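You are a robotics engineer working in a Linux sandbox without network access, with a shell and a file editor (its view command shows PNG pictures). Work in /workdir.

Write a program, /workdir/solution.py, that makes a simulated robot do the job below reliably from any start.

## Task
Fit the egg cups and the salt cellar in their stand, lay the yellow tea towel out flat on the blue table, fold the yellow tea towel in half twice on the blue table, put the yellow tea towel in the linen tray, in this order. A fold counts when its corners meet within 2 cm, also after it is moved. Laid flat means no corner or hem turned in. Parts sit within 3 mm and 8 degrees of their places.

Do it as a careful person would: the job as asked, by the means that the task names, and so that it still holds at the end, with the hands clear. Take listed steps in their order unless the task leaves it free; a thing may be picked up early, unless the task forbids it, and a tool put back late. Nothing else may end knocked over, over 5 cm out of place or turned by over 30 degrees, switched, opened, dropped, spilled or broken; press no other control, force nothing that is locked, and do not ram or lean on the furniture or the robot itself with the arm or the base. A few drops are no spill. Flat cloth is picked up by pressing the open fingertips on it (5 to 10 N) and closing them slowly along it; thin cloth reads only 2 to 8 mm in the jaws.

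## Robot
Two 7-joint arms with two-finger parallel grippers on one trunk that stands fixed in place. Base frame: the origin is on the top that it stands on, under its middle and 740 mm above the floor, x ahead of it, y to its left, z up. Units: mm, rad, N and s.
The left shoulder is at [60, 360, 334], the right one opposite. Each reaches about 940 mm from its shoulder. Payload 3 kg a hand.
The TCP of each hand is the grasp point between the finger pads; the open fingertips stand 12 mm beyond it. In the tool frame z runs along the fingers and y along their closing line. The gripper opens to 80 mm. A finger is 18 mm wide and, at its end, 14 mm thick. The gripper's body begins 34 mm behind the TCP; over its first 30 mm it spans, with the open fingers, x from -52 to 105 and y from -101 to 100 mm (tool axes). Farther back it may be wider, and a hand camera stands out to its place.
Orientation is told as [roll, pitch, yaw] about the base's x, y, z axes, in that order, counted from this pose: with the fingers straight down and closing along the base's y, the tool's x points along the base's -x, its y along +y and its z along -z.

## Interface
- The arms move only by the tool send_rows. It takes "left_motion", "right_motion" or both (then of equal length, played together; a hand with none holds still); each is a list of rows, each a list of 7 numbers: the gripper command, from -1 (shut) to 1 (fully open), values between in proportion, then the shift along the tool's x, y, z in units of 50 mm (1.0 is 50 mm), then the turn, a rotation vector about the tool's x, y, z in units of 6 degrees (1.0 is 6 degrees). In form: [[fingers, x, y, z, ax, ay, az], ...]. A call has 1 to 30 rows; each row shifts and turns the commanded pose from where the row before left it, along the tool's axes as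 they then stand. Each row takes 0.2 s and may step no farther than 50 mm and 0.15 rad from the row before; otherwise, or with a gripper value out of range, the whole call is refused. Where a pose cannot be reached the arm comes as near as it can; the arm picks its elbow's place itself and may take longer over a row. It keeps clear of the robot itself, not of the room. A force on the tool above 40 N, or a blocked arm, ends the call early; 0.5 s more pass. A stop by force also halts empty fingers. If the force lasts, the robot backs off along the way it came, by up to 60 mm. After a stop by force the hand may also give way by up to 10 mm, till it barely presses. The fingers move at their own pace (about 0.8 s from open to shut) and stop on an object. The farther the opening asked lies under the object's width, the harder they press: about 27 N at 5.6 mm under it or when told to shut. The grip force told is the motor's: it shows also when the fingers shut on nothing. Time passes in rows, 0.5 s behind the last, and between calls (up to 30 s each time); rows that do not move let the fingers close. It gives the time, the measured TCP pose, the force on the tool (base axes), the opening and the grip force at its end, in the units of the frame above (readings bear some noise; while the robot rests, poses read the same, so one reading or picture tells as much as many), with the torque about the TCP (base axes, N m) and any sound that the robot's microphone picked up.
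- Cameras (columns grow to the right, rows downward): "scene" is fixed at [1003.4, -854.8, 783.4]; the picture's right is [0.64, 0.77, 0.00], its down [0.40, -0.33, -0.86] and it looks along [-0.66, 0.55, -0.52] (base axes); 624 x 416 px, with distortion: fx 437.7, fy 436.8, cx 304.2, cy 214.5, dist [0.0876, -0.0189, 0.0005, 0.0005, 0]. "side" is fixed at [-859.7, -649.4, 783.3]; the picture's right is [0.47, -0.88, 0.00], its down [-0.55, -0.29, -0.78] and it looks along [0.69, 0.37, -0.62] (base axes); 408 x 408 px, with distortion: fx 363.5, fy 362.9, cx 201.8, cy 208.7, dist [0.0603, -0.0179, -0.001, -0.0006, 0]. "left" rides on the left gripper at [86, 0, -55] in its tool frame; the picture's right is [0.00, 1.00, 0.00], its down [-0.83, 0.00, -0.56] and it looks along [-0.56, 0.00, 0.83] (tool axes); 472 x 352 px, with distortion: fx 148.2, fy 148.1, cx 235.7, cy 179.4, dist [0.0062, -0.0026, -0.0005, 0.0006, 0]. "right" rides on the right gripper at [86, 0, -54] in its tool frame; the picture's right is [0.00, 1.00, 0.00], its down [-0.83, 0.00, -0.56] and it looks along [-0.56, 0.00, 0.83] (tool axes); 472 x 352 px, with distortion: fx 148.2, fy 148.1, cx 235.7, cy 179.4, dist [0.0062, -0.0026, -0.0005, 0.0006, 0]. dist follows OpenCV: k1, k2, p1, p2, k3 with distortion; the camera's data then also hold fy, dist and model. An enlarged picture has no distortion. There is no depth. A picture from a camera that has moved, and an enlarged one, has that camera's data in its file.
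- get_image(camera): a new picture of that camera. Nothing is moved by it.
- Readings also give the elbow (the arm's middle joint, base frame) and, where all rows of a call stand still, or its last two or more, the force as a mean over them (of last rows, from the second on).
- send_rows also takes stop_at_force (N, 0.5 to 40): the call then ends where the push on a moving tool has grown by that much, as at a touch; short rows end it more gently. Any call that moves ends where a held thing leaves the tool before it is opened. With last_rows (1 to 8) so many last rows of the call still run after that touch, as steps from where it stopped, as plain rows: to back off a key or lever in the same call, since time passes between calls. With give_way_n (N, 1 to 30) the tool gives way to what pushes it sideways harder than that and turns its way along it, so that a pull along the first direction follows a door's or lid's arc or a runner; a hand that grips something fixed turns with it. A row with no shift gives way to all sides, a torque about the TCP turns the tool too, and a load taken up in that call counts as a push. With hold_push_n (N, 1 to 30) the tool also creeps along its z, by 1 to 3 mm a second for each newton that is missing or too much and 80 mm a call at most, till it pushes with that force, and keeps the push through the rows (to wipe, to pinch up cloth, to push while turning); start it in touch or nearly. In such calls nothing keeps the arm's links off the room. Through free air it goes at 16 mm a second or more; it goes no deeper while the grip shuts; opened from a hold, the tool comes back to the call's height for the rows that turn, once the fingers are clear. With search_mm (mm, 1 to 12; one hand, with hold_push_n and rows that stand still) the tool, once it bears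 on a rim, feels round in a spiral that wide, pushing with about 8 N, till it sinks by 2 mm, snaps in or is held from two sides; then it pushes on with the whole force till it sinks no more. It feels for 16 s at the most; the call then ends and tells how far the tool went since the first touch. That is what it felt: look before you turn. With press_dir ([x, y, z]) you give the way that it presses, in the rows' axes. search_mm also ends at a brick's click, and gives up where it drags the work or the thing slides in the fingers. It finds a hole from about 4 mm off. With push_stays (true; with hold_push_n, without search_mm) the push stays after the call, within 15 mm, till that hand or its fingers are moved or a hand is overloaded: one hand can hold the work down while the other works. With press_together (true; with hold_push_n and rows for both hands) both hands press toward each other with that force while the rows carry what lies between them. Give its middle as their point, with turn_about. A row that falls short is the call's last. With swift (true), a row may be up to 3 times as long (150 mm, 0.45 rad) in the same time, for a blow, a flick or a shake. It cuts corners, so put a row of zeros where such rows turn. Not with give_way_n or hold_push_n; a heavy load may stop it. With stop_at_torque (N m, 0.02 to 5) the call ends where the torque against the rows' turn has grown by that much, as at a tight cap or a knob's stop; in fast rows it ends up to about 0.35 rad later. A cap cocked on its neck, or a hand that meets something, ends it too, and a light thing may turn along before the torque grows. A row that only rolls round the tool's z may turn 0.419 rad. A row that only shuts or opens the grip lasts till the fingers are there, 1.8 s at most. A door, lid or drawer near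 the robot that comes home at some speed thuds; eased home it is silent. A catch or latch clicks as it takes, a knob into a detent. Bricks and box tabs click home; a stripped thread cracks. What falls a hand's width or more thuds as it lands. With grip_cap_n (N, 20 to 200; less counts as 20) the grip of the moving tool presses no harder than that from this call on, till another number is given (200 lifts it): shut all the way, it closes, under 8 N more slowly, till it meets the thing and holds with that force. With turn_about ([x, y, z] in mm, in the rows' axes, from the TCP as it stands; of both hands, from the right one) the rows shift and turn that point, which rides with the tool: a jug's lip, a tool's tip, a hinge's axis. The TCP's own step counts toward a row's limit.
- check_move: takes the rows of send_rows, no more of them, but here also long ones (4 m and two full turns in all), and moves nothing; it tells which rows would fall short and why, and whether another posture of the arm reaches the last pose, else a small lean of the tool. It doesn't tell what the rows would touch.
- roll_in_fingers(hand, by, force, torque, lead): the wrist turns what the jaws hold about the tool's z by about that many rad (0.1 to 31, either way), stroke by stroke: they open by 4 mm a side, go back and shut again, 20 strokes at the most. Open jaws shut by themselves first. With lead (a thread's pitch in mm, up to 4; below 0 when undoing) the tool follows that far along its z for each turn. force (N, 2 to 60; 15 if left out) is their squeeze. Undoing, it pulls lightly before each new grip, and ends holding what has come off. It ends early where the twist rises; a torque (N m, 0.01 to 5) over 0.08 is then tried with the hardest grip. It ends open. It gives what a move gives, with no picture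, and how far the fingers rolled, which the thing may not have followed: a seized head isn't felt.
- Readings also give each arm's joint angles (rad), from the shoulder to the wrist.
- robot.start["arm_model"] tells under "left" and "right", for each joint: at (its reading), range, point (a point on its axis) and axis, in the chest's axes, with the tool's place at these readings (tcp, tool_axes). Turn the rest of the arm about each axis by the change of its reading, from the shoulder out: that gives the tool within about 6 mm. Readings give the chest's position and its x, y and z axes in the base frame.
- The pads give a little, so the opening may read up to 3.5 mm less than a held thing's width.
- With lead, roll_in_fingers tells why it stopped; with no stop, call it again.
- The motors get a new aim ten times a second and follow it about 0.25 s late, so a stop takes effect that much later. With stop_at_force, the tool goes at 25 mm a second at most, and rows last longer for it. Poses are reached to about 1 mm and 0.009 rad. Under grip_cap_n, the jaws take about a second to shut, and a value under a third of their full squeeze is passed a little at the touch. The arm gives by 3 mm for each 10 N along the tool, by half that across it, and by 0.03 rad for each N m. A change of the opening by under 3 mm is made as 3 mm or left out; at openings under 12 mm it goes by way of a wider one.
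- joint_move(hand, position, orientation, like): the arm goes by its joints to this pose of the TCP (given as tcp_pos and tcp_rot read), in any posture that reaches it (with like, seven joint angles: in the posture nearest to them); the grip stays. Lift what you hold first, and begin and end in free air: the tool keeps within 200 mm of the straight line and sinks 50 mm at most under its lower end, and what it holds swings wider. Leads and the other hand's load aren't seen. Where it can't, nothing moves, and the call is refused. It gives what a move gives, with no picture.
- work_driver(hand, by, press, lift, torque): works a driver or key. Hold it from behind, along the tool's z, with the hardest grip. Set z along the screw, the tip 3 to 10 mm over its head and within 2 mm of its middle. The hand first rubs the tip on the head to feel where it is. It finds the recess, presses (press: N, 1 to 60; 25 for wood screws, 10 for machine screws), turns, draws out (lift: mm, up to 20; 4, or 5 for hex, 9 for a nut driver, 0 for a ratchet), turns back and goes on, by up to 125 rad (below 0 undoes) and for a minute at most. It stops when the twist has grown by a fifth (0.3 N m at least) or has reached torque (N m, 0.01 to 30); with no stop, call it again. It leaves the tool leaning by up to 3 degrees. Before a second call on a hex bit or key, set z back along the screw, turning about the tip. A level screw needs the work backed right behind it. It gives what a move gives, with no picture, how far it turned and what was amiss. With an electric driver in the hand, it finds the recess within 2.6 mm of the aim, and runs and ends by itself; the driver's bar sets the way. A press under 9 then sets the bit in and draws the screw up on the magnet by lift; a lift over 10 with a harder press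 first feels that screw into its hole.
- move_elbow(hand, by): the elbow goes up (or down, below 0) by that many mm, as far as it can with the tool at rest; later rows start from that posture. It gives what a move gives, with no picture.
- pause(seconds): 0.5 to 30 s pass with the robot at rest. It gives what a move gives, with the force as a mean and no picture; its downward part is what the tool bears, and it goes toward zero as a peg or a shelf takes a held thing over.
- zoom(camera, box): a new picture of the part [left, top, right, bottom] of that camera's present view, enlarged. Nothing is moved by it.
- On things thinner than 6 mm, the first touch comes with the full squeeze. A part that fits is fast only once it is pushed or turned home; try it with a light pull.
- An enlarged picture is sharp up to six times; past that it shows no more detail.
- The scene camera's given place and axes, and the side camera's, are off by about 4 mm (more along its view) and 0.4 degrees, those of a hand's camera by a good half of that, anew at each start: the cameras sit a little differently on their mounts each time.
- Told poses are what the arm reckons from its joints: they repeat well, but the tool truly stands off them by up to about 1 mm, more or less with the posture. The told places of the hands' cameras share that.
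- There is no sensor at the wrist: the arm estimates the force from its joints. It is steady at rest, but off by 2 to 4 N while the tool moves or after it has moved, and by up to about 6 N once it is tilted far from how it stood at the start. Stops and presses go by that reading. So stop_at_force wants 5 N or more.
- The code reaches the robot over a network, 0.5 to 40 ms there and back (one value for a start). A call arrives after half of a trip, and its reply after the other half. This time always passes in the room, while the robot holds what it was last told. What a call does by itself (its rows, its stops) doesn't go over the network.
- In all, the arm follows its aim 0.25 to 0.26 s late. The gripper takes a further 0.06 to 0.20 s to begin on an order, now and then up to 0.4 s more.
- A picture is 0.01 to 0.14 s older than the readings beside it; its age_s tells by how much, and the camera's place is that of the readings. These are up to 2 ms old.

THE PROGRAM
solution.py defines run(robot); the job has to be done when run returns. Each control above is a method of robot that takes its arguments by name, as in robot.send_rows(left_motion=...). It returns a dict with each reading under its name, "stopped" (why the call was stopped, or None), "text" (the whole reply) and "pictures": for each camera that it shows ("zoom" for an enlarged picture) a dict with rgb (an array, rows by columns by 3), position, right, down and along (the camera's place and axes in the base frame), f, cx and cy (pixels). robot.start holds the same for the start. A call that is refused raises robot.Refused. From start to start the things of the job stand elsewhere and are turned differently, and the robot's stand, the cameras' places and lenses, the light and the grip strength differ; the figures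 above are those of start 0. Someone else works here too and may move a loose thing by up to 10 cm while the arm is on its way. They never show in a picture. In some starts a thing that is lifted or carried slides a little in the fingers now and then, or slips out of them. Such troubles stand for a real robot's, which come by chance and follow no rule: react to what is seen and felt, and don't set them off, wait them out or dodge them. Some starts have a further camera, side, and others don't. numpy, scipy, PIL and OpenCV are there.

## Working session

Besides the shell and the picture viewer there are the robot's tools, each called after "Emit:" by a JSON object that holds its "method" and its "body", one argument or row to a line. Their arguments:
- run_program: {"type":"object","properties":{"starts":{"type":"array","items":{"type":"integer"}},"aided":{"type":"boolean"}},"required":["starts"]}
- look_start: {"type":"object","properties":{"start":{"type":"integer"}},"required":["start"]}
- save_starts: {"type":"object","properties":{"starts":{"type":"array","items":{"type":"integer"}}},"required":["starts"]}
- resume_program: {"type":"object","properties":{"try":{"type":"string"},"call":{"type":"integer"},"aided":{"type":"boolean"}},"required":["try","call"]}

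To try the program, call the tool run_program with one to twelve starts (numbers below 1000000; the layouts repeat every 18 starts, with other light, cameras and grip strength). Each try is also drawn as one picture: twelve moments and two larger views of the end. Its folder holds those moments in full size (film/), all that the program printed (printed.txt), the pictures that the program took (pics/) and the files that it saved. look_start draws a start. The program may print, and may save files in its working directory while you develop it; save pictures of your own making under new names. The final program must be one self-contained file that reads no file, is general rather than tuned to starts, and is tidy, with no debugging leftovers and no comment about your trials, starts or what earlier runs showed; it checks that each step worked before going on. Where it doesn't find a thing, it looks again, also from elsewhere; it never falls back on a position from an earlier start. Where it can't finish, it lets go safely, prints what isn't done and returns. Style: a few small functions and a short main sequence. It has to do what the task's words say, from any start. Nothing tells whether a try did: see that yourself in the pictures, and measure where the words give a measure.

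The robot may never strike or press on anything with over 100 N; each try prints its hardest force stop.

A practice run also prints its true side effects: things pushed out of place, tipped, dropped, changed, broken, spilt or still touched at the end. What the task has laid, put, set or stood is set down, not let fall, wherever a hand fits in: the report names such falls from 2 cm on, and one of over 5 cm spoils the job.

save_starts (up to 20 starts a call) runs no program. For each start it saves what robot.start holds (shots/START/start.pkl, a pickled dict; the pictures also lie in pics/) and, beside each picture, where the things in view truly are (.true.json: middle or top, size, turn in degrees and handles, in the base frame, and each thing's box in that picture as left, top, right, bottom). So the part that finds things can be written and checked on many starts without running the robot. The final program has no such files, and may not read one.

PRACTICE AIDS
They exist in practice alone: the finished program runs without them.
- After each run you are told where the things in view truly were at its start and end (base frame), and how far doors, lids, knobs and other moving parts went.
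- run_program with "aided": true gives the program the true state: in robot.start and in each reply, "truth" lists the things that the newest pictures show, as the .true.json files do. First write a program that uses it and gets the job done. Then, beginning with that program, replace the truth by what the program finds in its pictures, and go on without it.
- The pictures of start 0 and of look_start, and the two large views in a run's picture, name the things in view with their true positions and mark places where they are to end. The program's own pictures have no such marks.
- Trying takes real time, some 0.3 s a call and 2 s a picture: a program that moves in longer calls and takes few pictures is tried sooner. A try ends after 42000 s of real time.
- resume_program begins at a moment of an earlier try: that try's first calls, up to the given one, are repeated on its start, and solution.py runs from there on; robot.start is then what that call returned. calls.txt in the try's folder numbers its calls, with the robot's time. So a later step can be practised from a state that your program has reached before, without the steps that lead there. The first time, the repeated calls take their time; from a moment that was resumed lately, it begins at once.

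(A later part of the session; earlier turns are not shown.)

```bash
cd /workdir/dev; ls; wc -l parts/*.py; cat parts/a_motion.py parts/b_arm.py
```

```text
build.sh
cat.py
clothdev.py
cupdev.py
cv.py
devlib.py
e1.py
e10.py
e11.py
e12.py
e13.py
e14.py
e15.py
e16.py
e17.py
e18.py
e19.py
e2.py
e20.py
e21.py
e22.py
e23.py
e24.py
e25.py
e26.py
e27.py
e28.py
e29.py
e3.py
e4.py
e5.py
e6.py
e7.py
e8.py
e9.py
k.py
lay.py
ld.py
lg.sh
lib0.py
m1.py
m_scene0.png
m_scene1.png
m_scene2.png
m_side0.png
m_side1.png
mock.py
mon.sh
mont.py
o.png
o.py
p_common.py
parts
parts_029
parts_old1
pat.py
place.py
resume.py
rp.sh
show.sh
sub.py
sweep.py
sweep2.py
t1.py
t10.py
t11.py
t12.py
t13.py
t14.py
t16.py
t2.py
t3.py
t4.py
t5.py
t6.py
t7.py
t8.py
t9.py
t9b.py
t_col.py
t_h.py
t_ik.py
t_o.py
t_v.py
tv.py
util.py
v.png
v2.png
var.txt
x_common.py
y_common.py
z_common.py
  204 parts/a_motion.py
   99 parts/b_arm.py
  130 parts/c_vision.py
  124 parts/d_table.py
  134 parts/e1_reach.py
  131 parts/e2_parts.py
  219 parts/e3_fit.py
   66 parts/f1_tray.py
  478 parts/f2_towel.py
   56 parts/g_main.py
 1641 total
import contextlib
import itertools

import cv2
import numpy as np
from scipy import ndimage, optimize
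from scipy.spatial.transform import Rotation

HANDS = ("left", "right")
OTHER = {"left": "right", "right": "left"}
SHOULDER = {"left": np.array([60.0, 360.0, 334.0]), "right": np.array([60.0, -360.0, 334.0])}
SIDE = {"left": 1.0, "right": -1.0}
DOWN = np.diag([-1.0, 1.0, -1.0])
UP = np.array([0.0, 0.0, 1.0])
QUARTERS = np.array([(-1, 1), (1, 1), (1, -1), (-1, -1)], float)


class Trouble(Exception):
    """A step did not work."""


# ---------------------------------------------------------------- geometry

def unit(v):
    v = np.asarray(v, float)
    return v / np.maximum(np.linalg.norm(v, axis=-1, keepdims=True), 1e-9)


def length(v):
    return np.linalg.norm(v, axis=-1)


def heading(angle):
    return np.stack([np.cos(angle), np.sin(angle)], -1)


def angle_of(v):
    return np.arctan2(v[..., 1], v[..., 0])


def across(v):
    """The vector turned a quarter turn to the left."""
    return np.stack([-v[..., 1], v[..., 0]], -1)


def lifted(xy, z=0.0):
    xy = np.asarray(xy, float)
    return np.concatenate([xy, np.broadcast_to(np.asarray(z, float)[..., None], xy[..., :1].shape)], -1)


def turned(v, angle):
    return np.asarray(v, float) @ np.array([heading(angle), across(heading(angle))])


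def lattice(low, high, step):
    return np.dstack(np.meshgrid(*[np.arange(a, b, step) for a, b in zip(low, high)], indexing="ij"))


def wrap(angle, near=0.0, period=2 * np.pi):
    return (angle - near + period / 2) % period + near - period / 2


def pose(xy, z, yaw, lean=(0.0, 0.0)):
    """A hand's pose: the TCP, the heading of its camera, and the way its fingers lean (rad)."""
    return np.array([xy[0], xy[1], z, yaw, lean[0], lean[1]], float)


def shifted(p, dx=0.0, dy=0.0, dz=0.0):
    return p + np.array([dx, dy, dz, 0.0, 0.0, 0.0])


def axes_of(p):
    """The tool's axes, as columns, of one pose or of several."""
    _, _, _, yaw, lean_x, lean_y = np.reshape(p, (-1, 6)).T
    turn = Rotation.from_rotvec(np.c_[lean_y, -lean_x, 0 * yaw]) * Rotation.from_rotvec(yaw[:, None] * UP)
    return (turn.as_matrix() @ DOWN).reshape(*np.shape(p)[:-1], 3, 3)


def bearing(hand, xy):
    """The direction of a point as seen from an arm's foot."""
    return wrap(angle_of(np.asarray(xy)[..., :2] - SHOULDER[hand][:2]), -0.7)


def wrist_yaw(hand, xy, yaw):
    """The yaw, give or take whole turns, that lies within the wrist's range at that point."""
    return wrap(yaw, bearing(hand, xy) - 0.785 * SIDE[hand])


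# ---------------------------------------------------------------- the robot

class Rig:
    """The robot, with the poses and openings that its hands were last told."""

    def __init__(self, robot):
        self.robot = robot
        self.state = robot.start
        self.aim = {h: self.measured(h, bearing(h, self.state[h + "_tcp_pos"]) - 0.785 * SIDE[h]) for h in HANDS}
        self.opening = {h: min(self.width(h), 80.0) if self.width(h) > 15 else 0.0 for h in HANDS}
        self.camera_error = {h: np.zeros(2) for h in HANDS}

    def call(self, name, **arguments):
        reply = getattr(self.robot, name)(**arguments)
        if "left_tcp_pos" in reply:
            self.state = reply
        return reply

    def measured(self, hand, near=None):
        axes = Rotation.from_euler("xyz", self.state[hand + "_tcp_rot"]).as_matrix() @ DOWN
        lean = unit(axes[:2, 2]) * np.arctan2(length(axes[:2, 2]), -axes[2, 2])
        twist = axes_of(pose((0, 0), 0, 0, lean)).T @ axes
        yaw = wrap(np.arctan2(twist[0, 1], twist[0, 0]), self.aim[hand][3] if near is None else near)
        return np.array([*self.state[hand + "_tcp_pos"], yaw, *lean])

    def width(self, hand):
        return self.state[hand + "_width"]

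    def force(self, hand):
        return np.array(self.state[hand + "_wrist_force"])

    def holds(self, hand):
        return self.opening[hand] == 0 and self.width(hand) > 0.8

    def rows(self, paths, step, turn):
        """Rows that take the hands through their poses in step with each other."""
        rows = {h: [] for h in paths}
        last = {h: self.aim[h] for h in paths}
        for goals in zip(*paths.values()):
            legs = {h: g - last[h] for h, g in zip(paths, goals)}
            count = max(max(length(d[:3]) / step, length(d[3:]) / turn) for d in legs.values())
            count = max(1, int(np.ceil(count - 1e-6)))
            for h, d in legs.items():
                poses = last[h] + np.linspace(0, 1, count + 1)[:, None] * d
                axes = axes_of(poses)
                back = axes[:-1].transpose(0, 2, 1)
                shifts = (back @ np.diff(poses[:, :3], axis=0)[..., None])[..., 0] / 50
                turns = Rotation.from_matrix(back @ axes[1:]).as_rotvec() / np.radians(6)
                rows[h] += np.c_[np.full(count, self.opening[h] / 40 - 1), shifts, turns].tolist()
                last[h] = poses[-1]
        return rows

    def move(self, paths, step=48.0, **options):
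        """Takes each hand through its list of poses. Tells why it stopped early, else None."""
        rows = self.rows(paths, step, 0.14)
        for first in range(0, len(next(iter(rows.values()))), 30):
            reply = self.call("send_rows", **{h + "_motion": r[first:first + 30] for h, r in rows.items()}, **options)
            why = reply["stopped"] or next((key for key in reply if "short" in key), None)
            if why:
                self.aim.update({h: self.measured(h) for h in paths})
                return why
            self.aim.update({h: self.measured(h, self.aim[h][3] - sum(r[6] for r in rows[h][first:first + 30]) * np.radians(6))
                             for h in paths})
        self.aim.update({h: np.array(path[-1], float) for h, path in paths.items()})
        return None

    def go(self, paths, step=48.0, **options):
        """Like move, but sees to it that the hands arrive."""
        for _ in range(3):
            why = self.move(paths, step, **options)
            if why and "short" not in why and "left the tool" not in why:
                raise Trouble(why)
            if all(length(self.measured(h)[:3] - path[-1][:3]) < 4 for h, path in paths.items()):
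                return
            self.aim.update({h: self.measured(h) for h in paths})
            paths = {h: path[-1:] for h, path in paths.items()}
        raise Trouble("a hand cannot get to its place")

    def shift(self, hands, dx=0.0, dy=0.0, dz=0.0, step=48.0):
        self.go({h: [shifted(self.aim[h], dx, dy, dz)] for h in hands}, step)

    def rise(self, hands, dz, step=14.0):
        """Lifts hands off what they pressed on; that may take more than one try."""
        goals = {h: [shifted(self.aim[h], dz=dz)] for h in hands}
        if self.move(goals, step) and self.move(goals, step):
            self.go(goals, step)

    def raise_elbows(self, hands=HANDS):
        """Brings back up the elbows that have swung out to a side."""
        for h in hands:
            elbow = (self.state[h + "_elbow"] - SHOULDER[h])[:2]
            if abs(across(heading(bearing(h, self.aim[h]))) @ elbow) > 35:
                self.call("move_elbow", hand=h, by=200)

    def jaws(self, openings, drift=None, **options):
        """Takes the fingers through lists of openings; the hands drift by so much for each millimetre of these."""
        rows = {h: [] for h in openings}
        for h, widths in openings.items():
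            for width in widths:
                shift = drift[h] * (width - self.opening[h]) if drift else np.zeros(3)
                rows[h].append([float(width) / 40 - 1, *(shift @ axes_of(self.aim[h]) / 50).tolist(), 0, 0, 0])
                self.opening[h], self.aim[h] = float(width), shifted(self.aim[h], *shift)
        why = self.call("send_rows", **{h + "_motion": r for h, r in rows.items()}, **options)["stopped"]
        if why or options:
            self.aim.update({h: self.measured(h) for h in rows})
        return why

    def can(self, paths):
        rows = self.rows(paths, 400.0, 1.2)
        try:
            return "short" not in self.call("check_move", **{h + "_motion": r for h, r in rows.items()})["text"]
        except self.robot.Refused:
            return False

    def grip(self, hands, opening, **options):
        return self.jaws({h: [opening] for h in hands}, **options)


# ---------------------------------------------------------------- the arms' postures

JOINT_LOW = np.array([-2.862, -1.728, -2.862, 0.105, -2.862, -0.576, -3.648])
JOINT_HIGH = np.array([2.862, 1.728, 2.862, 3.037, 2.862, 3.124, 2.077])
UPPER_ARM, FOREARM, KINK, WRIST, HAND = 316.0, 384.0, 82.5, 88.0, 207.0

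# Balls that cover the gripper's body, its cameras and its open fingers: tool x, y, z and radius.
HAND_BALLS = np.array([(0, y, -62, 33) for y in (-70, -35, 0, 35, 70)]
                      + [(-34, 0, -52, 24), (88, 0, -56, 26), (50, 0, -80, 20), (0, 0, -115, 46)]
                      + [(0, y, -120, 28) for y in (-62, 62)]
                      + [(0, y, z, 12) for y in (-38, 38) for z in (-22, 0)], float)
# Balls that cover the mast, its bracket and the arms' feet: base x, y, z and radius.
MAST_BALLS = np.array([(10 - 0.21 * z, 0, z, 24) for z in range(130, 1100, 40)]
                      + [(x, 0, 92, 35) for x in (-88, -45, 0, 42)] + [(0, 0, 22, 48)], float)
FOOT_BALLS = np.array([(0, 0, z, 62) for z in (90, 140, 190, 240)]
                      + [(0, 0, 25, 74), (-60, 0, 70, 72), (-90, 50, 0, 55), (-90, -50, 0, 55)], float)


def dot(a, b):
    return (a * b).sum(-1, keepdims=True)


def postures(hand, poses, last_joint):
    """The joint angles that reach the poses with those angles of the last joint: four ways each, NaN for none."""
    mirror = np.array([1.0, -SIDE[hand], 1.0])
    axes = axes_of(poses)
    q7 = np.asarray(last_joint, float)[:, None, None, None]
    along = (axes[..., 2] * mirror)[..., None, None, None, :]
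    out = (-axes[..., 0] * mirror)[..., None, None, None, :] * np.cos(q7) \
        - SIDE[hand] * (axes[..., 1] * mirror)[..., None, None, None, :] * np.sin(q7)
    span = ((poses[..., :3] - SHOULDER[hand]) * mirror)[..., None, None, None, :] - HAND * along - WRIST * out
    upper, lower = np.hypot(UPPER_ARM, KINK), np.hypot(FOREARM, KINK)
    with np.errstate(invalid="ignore"):
        q4 = np.arctan(KINK / UPPER_ARM) + np.arctan(KINK / FOREARM) \
            + np.arccos((dot(span, span) - upper ** 2 - lower ** 2) / (2 * upper * lower))
        ahead = FOREARM + UPPER_ARM * np.cos(q4) + KINK * np.sin(q4)
        q6 = np.arctan2(dot(span, out), dot(span, along)) + np.array([1.0, -1.0])[:, None, None] \
            * np.arccos(ahead / np.hypot(dot(span, out), dot(span, along)))
    fore = along * np.cos(q6) + out * np.sin(q6)
    under = (span - ahead * fore) / (KINK * np.cos(q4) - KINK - UPPER_ARM * np.sin(q4))
    arm = fore * np.cos(q4) - under * np.sin(q4)
    hinge = np.cross(fore, under)
    knuckle = np.cross(out, along)
    q5 = np.arctan2(dot(np.cross(hinge, knuckle), fore), dot(hinge, knuckle))
    flip = np.array([1.0, -1.0])[:, None]
    q2 = flip * np.arccos(np.clip(arm[..., 2:], -1, 1))
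    q1 = np.arctan2(flip * arm[..., 1:2], flip * arm[..., :1])
    pivot = np.concatenate([-np.sin(q1), np.cos(q1), 0 * q1], -1)
    q3 = np.arctan2(dot(np.cross(pivot, hinge), arm), dot(pivot, hinge))
    joints = np.concatenate(np.broadcast_arrays(q1, q2, q3, q4, q5, wrap(q6, 1.3), q7), -1)
    return joints.reshape(*np.shape(poses)[:-1], -1, 7)


def links(hand, joints):
    """An arm in its postures: the TCP, the tool's axes, and balls that cover it from the shoulder to the wrist."""
    q = np.moveaxis(np.asarray(joints, float), -1, 0)[..., None]
    c, s, mirror = np.cos(q), np.sin(q), np.array([1.0, -SIDE[hand], 1.0])
    radial = np.concatenate([c[0], s[0], 0 * c[0]], -1)
    pivot = np.cross(UP, radial)
    arm = UP * c[1] + radial * s[1]
    hinge = pivot * c[2] + np.cross(arm, pivot) * s[2]
    front = np.cross(hinge, arm)
    fore, under = arm * c[3] + front * s[3], front * c[3] - arm * s[3]
    knuckle = hinge * c[4] + np.cross(fore, hinge) * s[4]
    below = np.cross(knuckle, fore)
    along, out = fore * c[5] + below * s[5], fore * s[5] - below * c[5]
    axes = np.stack([knuckle * s[6] - out * c[6], -SIDE[hand] * (knuckle * c[6] + out * s[6]), along], -1)
    elbow = UPPER_ARM * arm + KINK * front
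    wrist = elbow - KINK * under + FOREARM * fore
    flange = wrist + WRIST * out
    centres, radii = zip(
        (70 * pivot, 60), (-70 * pivot, 60), (90 * arm, 58), (160 * arm, 58), (235 * arm + 15 * front, 60),
        (elbow + 52 * hinge, 58), (elbow - 52 * hinge, 58), (wrist - 300 * fore + 15 * under, 60),
        (wrist - 230 * fore, 56), (wrist - 160 * fore + 60 * knuckle, 40), (wrist - 95 * fore + 85 * knuckle, 36),
        (wrist + 75 * knuckle, 54), (wrist, 52), (flange - 35 * along, 48), (flange + 30 * along, 48))
    return ((flange + HAND * along) * mirror + SHOULDER[hand], axes * mirror[:, None],
            lifted(np.stack(centres, -2) * mirror + SHOULDER[hand], radii))


def hand_balls(tcp, axes):
    return lifted(tcp[..., None, :] + HAND_BALLS[:, :3] @ np.swapaxes(axes, -1, -2), HAND_BALLS[:, 3])


def arm_balls(hand, joints):
    tcp, axes, balls = links(hand, joints)
    return np.concatenate([balls, hand_balls(tcp, axes)], -2)


def gap(balls, others):
    """The least distance between two sets of balls."""
    a, b = balls[..., :3], others[..., :3]
    squared = dot(a, a) + np.swapaxes(dot(b, b), -1, -2) - 2 * a @ np.swapaxes(b, -1, -2)
    return (np.sqrt(np.maximum(squared, 0)) - balls[..., 3:] - np.swapaxes(others[..., 3:], -1, -2)).min((-1, -2))


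def foot_balls(hand):
    return FOOT_BALLS + [*SHOULDER[hand][:2], 0.0, 0.0]
```

```bash
cd /workdir/dev; cat parts/c_vision.py parts/d_table.py parts/e1_reach.py
```

```text
# ---------------------------------------------------------------- pictures

CAMERA_PLACE = np.array([86.0, 0.0, -55.0])
CAMERA_AXES = np.array([[0.0, 1.0, 0.0], [-0.83, 0.0, -0.56], [-0.56, 0.0, 0.83]])


class View:
    """A picture, as brightness, warmth (red over blue) and yellowness (green over the two), all logarithmic."""

    def __init__(self, picture, state, hand=None):
        self.position = np.array(picture["position"], float)
        self.axes = np.array([picture[key] for key in ("right", "down", "along")], float)
        self.matrix = np.array([picture["f"], picture.get("fy", picture["f"]), picture["cx"], picture["cy"]])
        self.dist = np.array(picture.get("dist", np.zeros(5)), float)
        red, green, blue = np.moveaxis(np.log(picture["rgb"] + np.float32(6)), -1, 0)
        self.colour = np.dstack([(red + green + blue) / 3, red - blue, 2 * green - red - blue]).astype(np.float32)
        self.size = np.array(red.shape[::-1])
        self.nearness = self.hiding(state, hand)

    def pixels(self, points):
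        local = (np.asarray(points, float) - self.position) @ self.axes.T
        flat = local[..., :2] / np.maximum(local[..., 2:], 1e-3)
        r2 = np.minimum(dot(flat, flat), 6.0)
        return flat * (1 + self.dist[0] * r2 + self.dist[1] * r2 ** 2) * self.matrix[:2] + self.matrix[2:]

    def hiding(self, state, hand):
        """For each pixel, one over the distance of the arm or the mast that it shows."""
        balls = [arm_balls(h, state[h + "_joint angles"])[:-len(HAND_BALLS) - 2 if h == hand else None] for h in HANDS]
        balls = np.vstack(balls + [MAST_BALLS] + [foot_balls(h) for h in HANDS])
        grid = np.dstack(np.meshgrid(*[np.arange(0, n, 4.0) + 1.5 for n in self.size]))
        rays = unit(lifted((grid - self.matrix[2:]) / self.matrix[:2], 1.0) @ self.axes)
        way = balls[:, :3] - self.position
        hits = rays @ way.T > np.sqrt(np.maximum(length(way) ** 2 - balls[:, 3] ** 2, 1.0))
        nearness = (hits / np.maximum(length(way) - balls[:, 3] / 2, 1.0)).max(-1)
        if hand:
            x, y, z = np.moveaxis(rays @ Rotation.from_euler("xyz", state[hand + "_tcp_rot"]).as_matrix() @ DOWN, -1, 0)
            nearness[(-x > 1.05 * z) & (abs(y) < -0.8 * x) | (-x > 2.0 * z)] = 1.0
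        return cv2.resize(nearness.astype(np.float32), tuple(self.size), interpolation=cv2.INTER_LINEAR)

    def sample(self, points):
        """The colours at a grid of points, and which of them can be seen."""
        at = np.clip(self.pixels(points), -9, 9999).astype(np.float32).reshape(len(points), -1, 2)
        colour = cv2.remap(self.colour, at, None, cv2.INTER_LINEAR, borderMode=cv2.BORDER_REPLICATE)
        nearness = cv2.remap(self.nearness, at, None, cv2.INTER_LINEAR, borderValue=1.0).reshape(points.shape[:-1])
        return colour.reshape(points.shape), nearness * length(points - self.position) < 1


def zoomed(rig, camera, pixels, size):
    """A picture that is enlarged to those pixels of a camera's view."""
    pixels = np.clip(pixels, 0, size)
    half = np.clip(size * max(np.ptp(pixels, axis=0) / size) / 2 + size / 100, size / 12, size / 2)
    middle = np.clip((pixels.min(0) + pixels.max(0)) / 2, half, size - half)
    picture = rig.call("zoom", camera=camera, box=np.r_[middle - half, middle + half].round().tolist())["pictures"]["zoom"]
    return View(picture, rig.state, camera if camera in HANDS else None)


def look(rig, hand, points=None):
    """A picture by a hand's camera: whole, or enlarged to the given points."""
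    if points is None:
        return View(rig.call("get_image", camera=hand)["pictures"][hand], rig.state, hand)
    lens, tool = rig.robot.start["pictures"][hand], rig.measured(hand)
    local = ((points - tool[:3]) @ axes_of(tool) - CAMERA_PLACE) @ CAMERA_AXES.T
    pixels = local[:, :2] / np.maximum(local[:, 2:], 1.0) * lens["f"] + [lens["cx"], lens["cy"]]
    return zoomed(rig, hand, pixels, np.array(lens["rgb"].shape[1::-1]))


def fixed_views(rig, points):
    """Pictures by the cameras that are fixed in the room, enlarged to the given points."""
    views = []
    for camera in set(rig.robot.start["pictures"]) - set(HANDS):
        lens = View(rig.robot.start["pictures"][camera], rig.state)
        views.append(zoomed(rig, camera, lens.pixels(points), lens.size))
    return views


def inside(points, centre, angle, half):
    """How far points lie inside a rectangle."""
    return (half - abs(turned(points - centre, -angle))).min(-1)


class Box:
    """A rectangular thing: its half sides, the heights of its rim, and whether it is warmer than what is round it."""

    def __init__(self, half, heights, warm):
        self.half, self.heights, self.sign = np.array(half), heights, 1.0 if warm else -1.0
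        self.step = self.half.min() / 16
        self.normals = np.repeat([(1.0, 0.0), (0.0, 1.0), (-1.0, 0.0), (0.0, -1.0)], 30, axis=0)
        self.outline = (self.normals + across(self.normals) * np.tile(np.linspace(-0.85, 0.85, 30), 4)[:, None]) * self.half

    def edges(self, views, centre, angle, width):
        """How plainly its edges show at that place, and what share of them is in view."""
        points, normals = centre + turned(self.outline, angle), turned(self.normals, angle)
        probes = points[:, None] + normals[:, None] * width * np.array([-1.5, -1, -0.5, 0.5, 1, 1.5])[:, None]
        total, counts = 0.0, 0
        for view in views:
            facing = dot(view.position[:2] - points, normals) > 0
            colour, seen = view.sample(lifted(probes, np.where(facing, *self.heights)))
            total += (seen.all(1) * np.tanh(self.sign * (colour[:, :3, 1] - colour[:, 3:, 1]).mean(1) / 0.6)).sum()
            counts += seen.all(1)
        return total / max(counts.sum(), 40), (counts > 0).mean()

    def fit(self, views, centre, angle):
        """Its middle and its turn, from a near guess, and how plainly it shows there."""
        size = self.half.mean()
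        place = np.r_[centre, angle * size]
        for width in self.step * np.array([1.2, 0.35]):
            place = optimize.minimize(
                lambda v: -self.edges(views, v[:2], v[2] / size, width)[0], place, method="Nelder-Mead",
                options={"initial_simplex": place + np.eye(4, 3) * width, "xatol": width / 20, "fatol": 1e-3}).x
        plain, share = self.edges(views, place[:2], place[2] / size, self.step)
        return place[:2], place[2] / size, plain * min(1.0, share / 0.5)

    def find(self, views, allowed):
        """Like fit, without a guess. allowed tells at which points, and with which turn, its middle may be."""
        grid = lattice((-800, -1100), (1300, 1100), self.step)
        samples = [view.sample(lifted(grid, self.heights[1])) for view in views]
        warmth = sum(seen * np.clip((colour[..., 1] - 0.15) / 0.2, -1, 1) for colour, seen in samples)
        warmth = (self.sign * warmth / np.sqrt(np.maximum(sum(seen for _, seen in samples), 1))).astype(np.float32)
        reach = (int(length(self.half) / self.step) + 5) * self.step
        patch = lattice((-reach, -reach), (reach + 1, reach + 1), self.step)
        found = []
        for angle in np.radians(np.arange(-90, 90 if np.ptp(self.half) else 0, 4.0)):
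            depth = inside(patch, 0.0, angle, self.half) / self.step
            kernel = np.select([depth > 3, depth > -3], [0.25, np.clip(2 * depth, -1, 1)]).astype(np.float32)
            score = np.where(allowed(grid, angle), cv2.filter2D(warmth, -1, kernel, borderType=cv2.BORDER_CONSTANT), -np.inf)
            found.append((score.max(), *grid.reshape(-1, 2)[score.argmax()], angle))
        _, x, y, angle = max(found)
        return self.fit(views, (x, y), angle)


# ---------------------------------------------------------------- the table

TABLE_HALF = np.array([375.0, 625.0])
TRAY_HALF = np.array([162.5, 117.5])
TABLE = Box(TABLE_HALF, (-25.0, 0.0), False)
TRAY = Box(TRAY_HALF, (12.0, 30.0), True)
STAND = Box((66.0, 66.0), (0.0, 16.0), True)


def tip_drop(p):
    """How far the fingertips stand under the TCP."""
    return 12 * np.cos(length(p[..., 4:])) + 9 * np.sin(abs(dot(p[..., 4:], heading(p[..., 3]))[..., 0]))


def strain(hand, poses):
    """By how much poses leave the arm too folded, too stretched, or with its elbow far behind the shoulder."""
    along = axes_of(poses)[..., 2]
    flange = poses[..., :3] - HAND * along - SHOULDER[hand]
    wrist = flange - WRIST * unit(flange - dot(flange, along) * along)
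    span = length(wrist)
    bend = np.arccos(np.clip((span ** 2 + 327 ** 2 - 393 ** 2) / (654 * span), -1, 1))
    elbow = 327 * np.cos(np.arctan2(wrist[..., 2], length(wrist[..., :2])) + bend)
    return np.maximum(0, np.maximum(236 - span, span - 675)) + np.maximum(0, -110 - elbow)


class Table:
    """The blue table, with a frame of its own: x toward its front edge, y along it to the left."""

    def __init__(self, centre, angle):
        self.centre, self.angle = np.asarray(centre, float), angle
        self.axes = np.array([heading(angle), across(heading(angle))])
        self.obstacles = MAST_BALLS
        self.tray = self.stand = None
        self.eased = 0.0

    def at(self, xy):
        return self.centre + np.asarray(xy, float) @ self.axes

    def of(self, point):
        return (np.asarray(point, float)[..., :2] - self.centre) @ self.axes.T

    def pose(self, hand, xy, z, yaw, free=False):
        """A pose that leans no more than the arm needs: along its heading or, if free, along the arm."""
        xy = self.at(xy)
        yaw = wrist_yaw(hand, xy, yaw + self.angle)
        leans = np.arange(-0.62 - min(z, 200) / 500, 0.36 + min(z, 400) / 450, 0.02).round(2)
        leans = np.r_[0.0, leans]
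        poses = np.tile(pose(xy, z, yaw), (len(leans), 1))
        poses[:, 4:] = leans[:, None] * heading(bearing(hand, xy) if free else yaw)
        crowding = np.maximum(0, 8 - gap(hand_balls(poses[:, :3], axes_of(poses)), self.obstacles))
        return poses[np.argmin(strain(hand, poses) + 3 * crowding + 10 * abs(leans))]

    def facing(self, hand, xy, yaw):
        """Of the two headings along a line, the one that suits the arm and turns the hand toward the other."""
        def cost(y):
            return strain(hand, self.pose(hand, xy, 15, y)) + abs(wrap(y + SIDE[hand] * np.pi / 2))
        return min((yaw, yaw + np.pi), key=cost)

    def pair(self, centre, span, z, turn=0.0):
        """Poses of the hands face to face: side by side, or after a quarter turn with the left one nearer."""
        way = heading(np.pi / 2 + turn) * span / 2
        poses = {h: self.pose(h, centre + SIDE[h] * way, z, turn - SIDE[h] * np.pi / 2, z > 100) for h in HANDS}
        return {h: p if span > 260 or p[4:].any() else np.r_[p[:4], 0.08 * heading(p[3])] for h, p in poses.items()}


def find_table(rig):
    """The table, on which both arms stand, and the tray on it."""
    views = [View(picture, rig.state, name if name in HANDS else None) for name, picture in rig.robot.start["pictures"].items()]
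    centre, angle, _ = TABLE.find(views, lambda grid, angle: np.minimum(
        *[inside(SHOULDER[h][:2], grid, angle, TABLE_HALF) for h in HANDS]) > 20)
    table = Table(centre, angle)
    centre, angle, _ = TRAY.find(views, lambda grid, _: inside(table.of(grid), 0, 0, TABLE_HALF) > 100)
    table.tray = table.of(centre), wrap(angle - table.angle, 0, np.pi)
    return table


def follow(rig, pairs, step=48.0):
    rig.go({h: [pair[h] for pair in pairs] for h in pairs[0]}, step)


def lift(rig, table, hands, z, step=48.0):
    """Takes hands straight up, if they are lower than that."""
    low = [h for h in hands if rig.aim[h][2] < z - 1]
    poses = {h: table.pose(h, table.of(rig.aim[h]), z, rig.aim[h][3] - table.angle) for h in low}
    if low:
        rig.go({h: [np.r_[p[:3], rig.aim[h][3], p[4:]]] for h, p in poses.items()}, step)


def swing(rig, hand, goal, radius, z):
    """Takes a hand to a pose on an arc round its own foot."""
    start = rig.aim[hand]
    first, last = bearing(hand, start), bearing(hand, goal)
    shares = np.linspace(0, 1, int(abs(last - first) / 0.45) + 2)[1:-1]
    lean = np.clip((z - 450) / 550, 0, 0.55)
    arc = [pose(SHOULDER[hand][:2] + heading(b) * radius, z, start[3] + (goal[3] - start[3]) * k, heading(b) * lean)
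           for k, b in zip(shares, first + (last - first) * shares)]
    rig.go({hand: arc + [goal]})
    rig.raise_elbows([hand])


def top_view(views, points):
    """The colours at a grid of points, each from the views that look down on it most steeply, less the table's."""
    total, weights = 0.0, 1e-12
    for view in views:
        colour, seen = view.sample(points)
        if seen.sum() > 50:
            bare = seen & (colour[..., 1] < np.percentile(colour[seen, 1], 15) + 0.1)
            weight = seen * unit(view.position - points)[..., 2] ** 12
            total, weights = total + weight[..., None] * (colour - np.median(colour[bare], axis=0)), weights + weight
    return (total / np.atleast_3d(weights) + np.zeros(points.shape)).astype(np.float32), weights > 1e-9


def disc(radius):
    return cv2.getStructuringElement(cv2.MORPH_ELLIPSE, (2 * radius + 1, 2 * radius + 1))


def main_part(mask, weights):
    """The connected part of a mask that has the most weight, with its holes filled."""
    labels, count = ndimage.label(mask)
    if not count:
        return mask > 0
    return ndimage.binary_fill_holes(labels == 1 + np.argmax(ndimage.sum(weights, labels, range(1, count + 1))))


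# ---------------------------------------------------------------- finding ways for an arm

YAWS = np.radians(np.arange(0, 360, 15.0))
RESTS = {"left": ((130.0, 380.0), 400.0, -np.pi / 2), "right": ((-30.0, -850.0), 460.0, -2.0)}


def joints_of(rig, hand):
    return np.array(rig.state[hand + "_joint angles"])


def awkwardness(joints):
    """A cost for postures that are twisted or near the ends of the joints' ranges."""
    room = np.minimum(joints - JOINT_LOW, JOINT_HIGH - joints)
    return 4 * abs(joints[..., 2]) + 2 * abs(joints[..., 4]) + 300 * (np.maximum(0, 0.3 - room) ** 2).sum(-1)


class Space:
    """The room that one arm has, with the other one in a given posture and with things on the table."""

    def __init__(self, table, hand, other_joints, things=()):
        self.table, self.hand = table, hand
        self.feet = np.vstack([foot_balls(h) for h in HANDS] + [(*SHOULDER[h][:2], 60.0, 98.0) for h in HANDS])
        other = arm_balls(OTHER[hand], other_joints) + [0, 0, 0, 26]
        self.fixed = np.vstack([table.obstacles, other, *things])

    def clearance(self, joints, floor=0.0):
        """How near the arm comes, in these postures, to anything; the walls behind the table included."""
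        balls = arm_balls(self.hand, joints)
        walls = ((TABLE_HALF + [110, 45] - self.table.of(balls) * [-1, 1]).min(-1) - balls[..., 3]).min(-1)
        top = (balls[..., :-4, 2] - balls[..., :-4, 3]).min(-1) - floor
        return np.min([gap(balls[..., 2:, :], self.fixed), gap(balls[..., 9:, :], self.feet), walls, top,
                       gap(balls[..., 11:, :], balls[..., :4, :])], axis=0)

    def best_postures(self, ways):
        """For each list of poses: the best posture for the first, from which the others can follow, and its cost."""
        last_joint = np.linspace(JOINT_LOW[6] + 0.1, JOINT_HIGH[6] - 0.1, max(56, 1500 // len(ways)))
        joints = postures(self.hand, ways, last_joint).swapaxes(1, 2)
        able = ((joints > JOINT_LOW + 0.05) & (joints < JOINT_HIGH - 0.05)).all((2, 3)) & (abs(joints[..., 2]) < 1.2).all(2)
        costs = np.full(able.shape, np.inf)
        crowding = np.maximum(0, 24 - self.clearance(joints[able])) ** 2 / 10
        costs[able] = (awkwardness(joints[able]) + crowding).max(-1)
        return joints[np.arange(len(ways)), costs.argmin(-1), 0], costs.min(-1)

    def over(self, xy, z, yaw):
        """A posture with the hand pointing down over a point of the table's frame, and its cost."""
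        joints, costs = self.best_postures(np.array([[pose(self.table.at(xy), z, y)] for y in YAWS]))
        best = np.argmin(costs + 8 * abs(wrap(YAWS - yaw - self.table.angle)))
        return joints[best], costs[best]

    def way(self, start, goal, attempt=0):
        """Postures that lead from one to another with the hand high, pointing down and clear of everything; or None."""
        ends = np.array([start, goal])
        places, rooms = links(self.hand, ends)[0], self.clearance(ends, 45.0)

        def free(first, second, count=14):
            joints = np.linspace(first, second, count)
            tcp, axes, _ = links(self.hand, joints)
            wanted = np.minimum(22, (rooms - 4 + length(tcp[..., None, :] - places) / 8).min(-1))
            high = tcp[..., 2] > np.minimum(155, (places[:, 2] - 6 + length(tcp[..., None, :] - places) / 12).min(-1))
            return ((self.clearance(joints, 45.0) > wanted) & (axes[..., 2, 2] < -0.55) & high).all(0)

        if not attempt and free(start, goal, 30):
            return [goal]
        random = np.random.default_rng(attempt)
        for spread in (0.4, 0.7, 1.0):
            vias = start + (goal - start) * random.uniform(-0.1, 1.1, (1200, 1))
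            vias += random.normal(size=vias.shape) * [1, 1, 0.7, 1, 0.7, 1, 1] * random.uniform(0.2, 1, (1200, 1)) * spread
            vias = np.clip(vias, JOINT_LOW + 0.1, JOINT_HIGH - 0.1)
            vias = vias[free(vias, vias, 1)][:250]
            pairs = itertools.product(vias[free(start, vias)][:60], vias[free(vias, goal)][:60])
            for first, second in sorted(pairs, key=lambda w: length(np.diff([start, *w, goal], axis=0)).sum())[:300]:
                if free(first, second, 20) and free(start, first, 30) and free(second, goal, 30):
                    return [first, second, goal][int(np.array_equal(first, second)):]
        return None


def present_space(rig, table, hand):
    return Space(table, hand, joints_of(rig, OTHER[hand]))


def step_to(rig, hand, joints, splits=2):
    """Takes an arm to a posture by its joints, in several legs if need be. Tells whether it got there."""
    tcp, axes, _ = links(hand, joints)
    angles = Rotation.from_matrix(axes @ DOWN).as_euler("xyz")
    try:
        reply = rig.call("joint_move", hand=hand, position=tcp.tolist(), orientation=angles.tolist(), like=joints.tolist())
    except rig.robot.Refused:
        halfway = (joints_of(rig, hand) + joints) / 2
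        return splits > 0 and step_to(rig, hand, halfway, splits - 1) and step_to(rig, hand, joints, splits - 1)
    rig.aim[hand] = rig.measured(hand, bearing(hand, tcp) - 0.785 * SIDE[hand])
    return length(rig.aim[hand][:3] - tcp) < 10


def travel(rig, table, hand, goal):
    """Takes an arm to a posture. Tells whether there was a way."""
    for attempt in range(3):
        way = present_space(rig, table, hand).way(joints_of(rig, hand), goal, attempt)
        if way is None or all(step_to(rig, hand, joints) for joints in way):
            return way is not None
    return False


def hover(rig, table, hand, xy, z, yaw):
    """Takes a hand, pointing down, over a point of the table's frame. Tells whether there was room for it."""
    joints, cost = present_space(rig, table, hand).over(xy, z, yaw)
    return cost < 20 and travel(rig, table, hand, joints)


def straighten(rig, table, hand):
    """Brings an arm whose elbow has wandered back into its best posture."""
    if abs(joints_of(rig, hand)[2]) > 0.3:
        joints, costs = present_space(rig, table, hand).best_postures(rig.aim[hand][None, None])
        if costs[0] < 60:
            travel(rig, table, hand, joints[0])


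def rest_posture(table, hand):
    return Space(table, hand, np.zeros(7)).over(*RESTS[hand])[0]


def rest(rig, table, hand):
    """Takes an arm out of the other's way."""
    goal = rest_posture(table, hand)
    for _ in range(3):
        if length(joints_of(rig, hand) - goal) < 0.2 or travel(rig, table, hand, goal):
            return
        rig.move({hand: [shifted(rig.aim[hand], *(-40 * axes_of(rig.aim[hand])[:, 2]))]})
    raise Trouble(f"the {hand} arm finds no way to its rest")


def pitched(xy, z, yaw, pitch):
    return pose(xy, z, yaw, pitch * heading(yaw))
```

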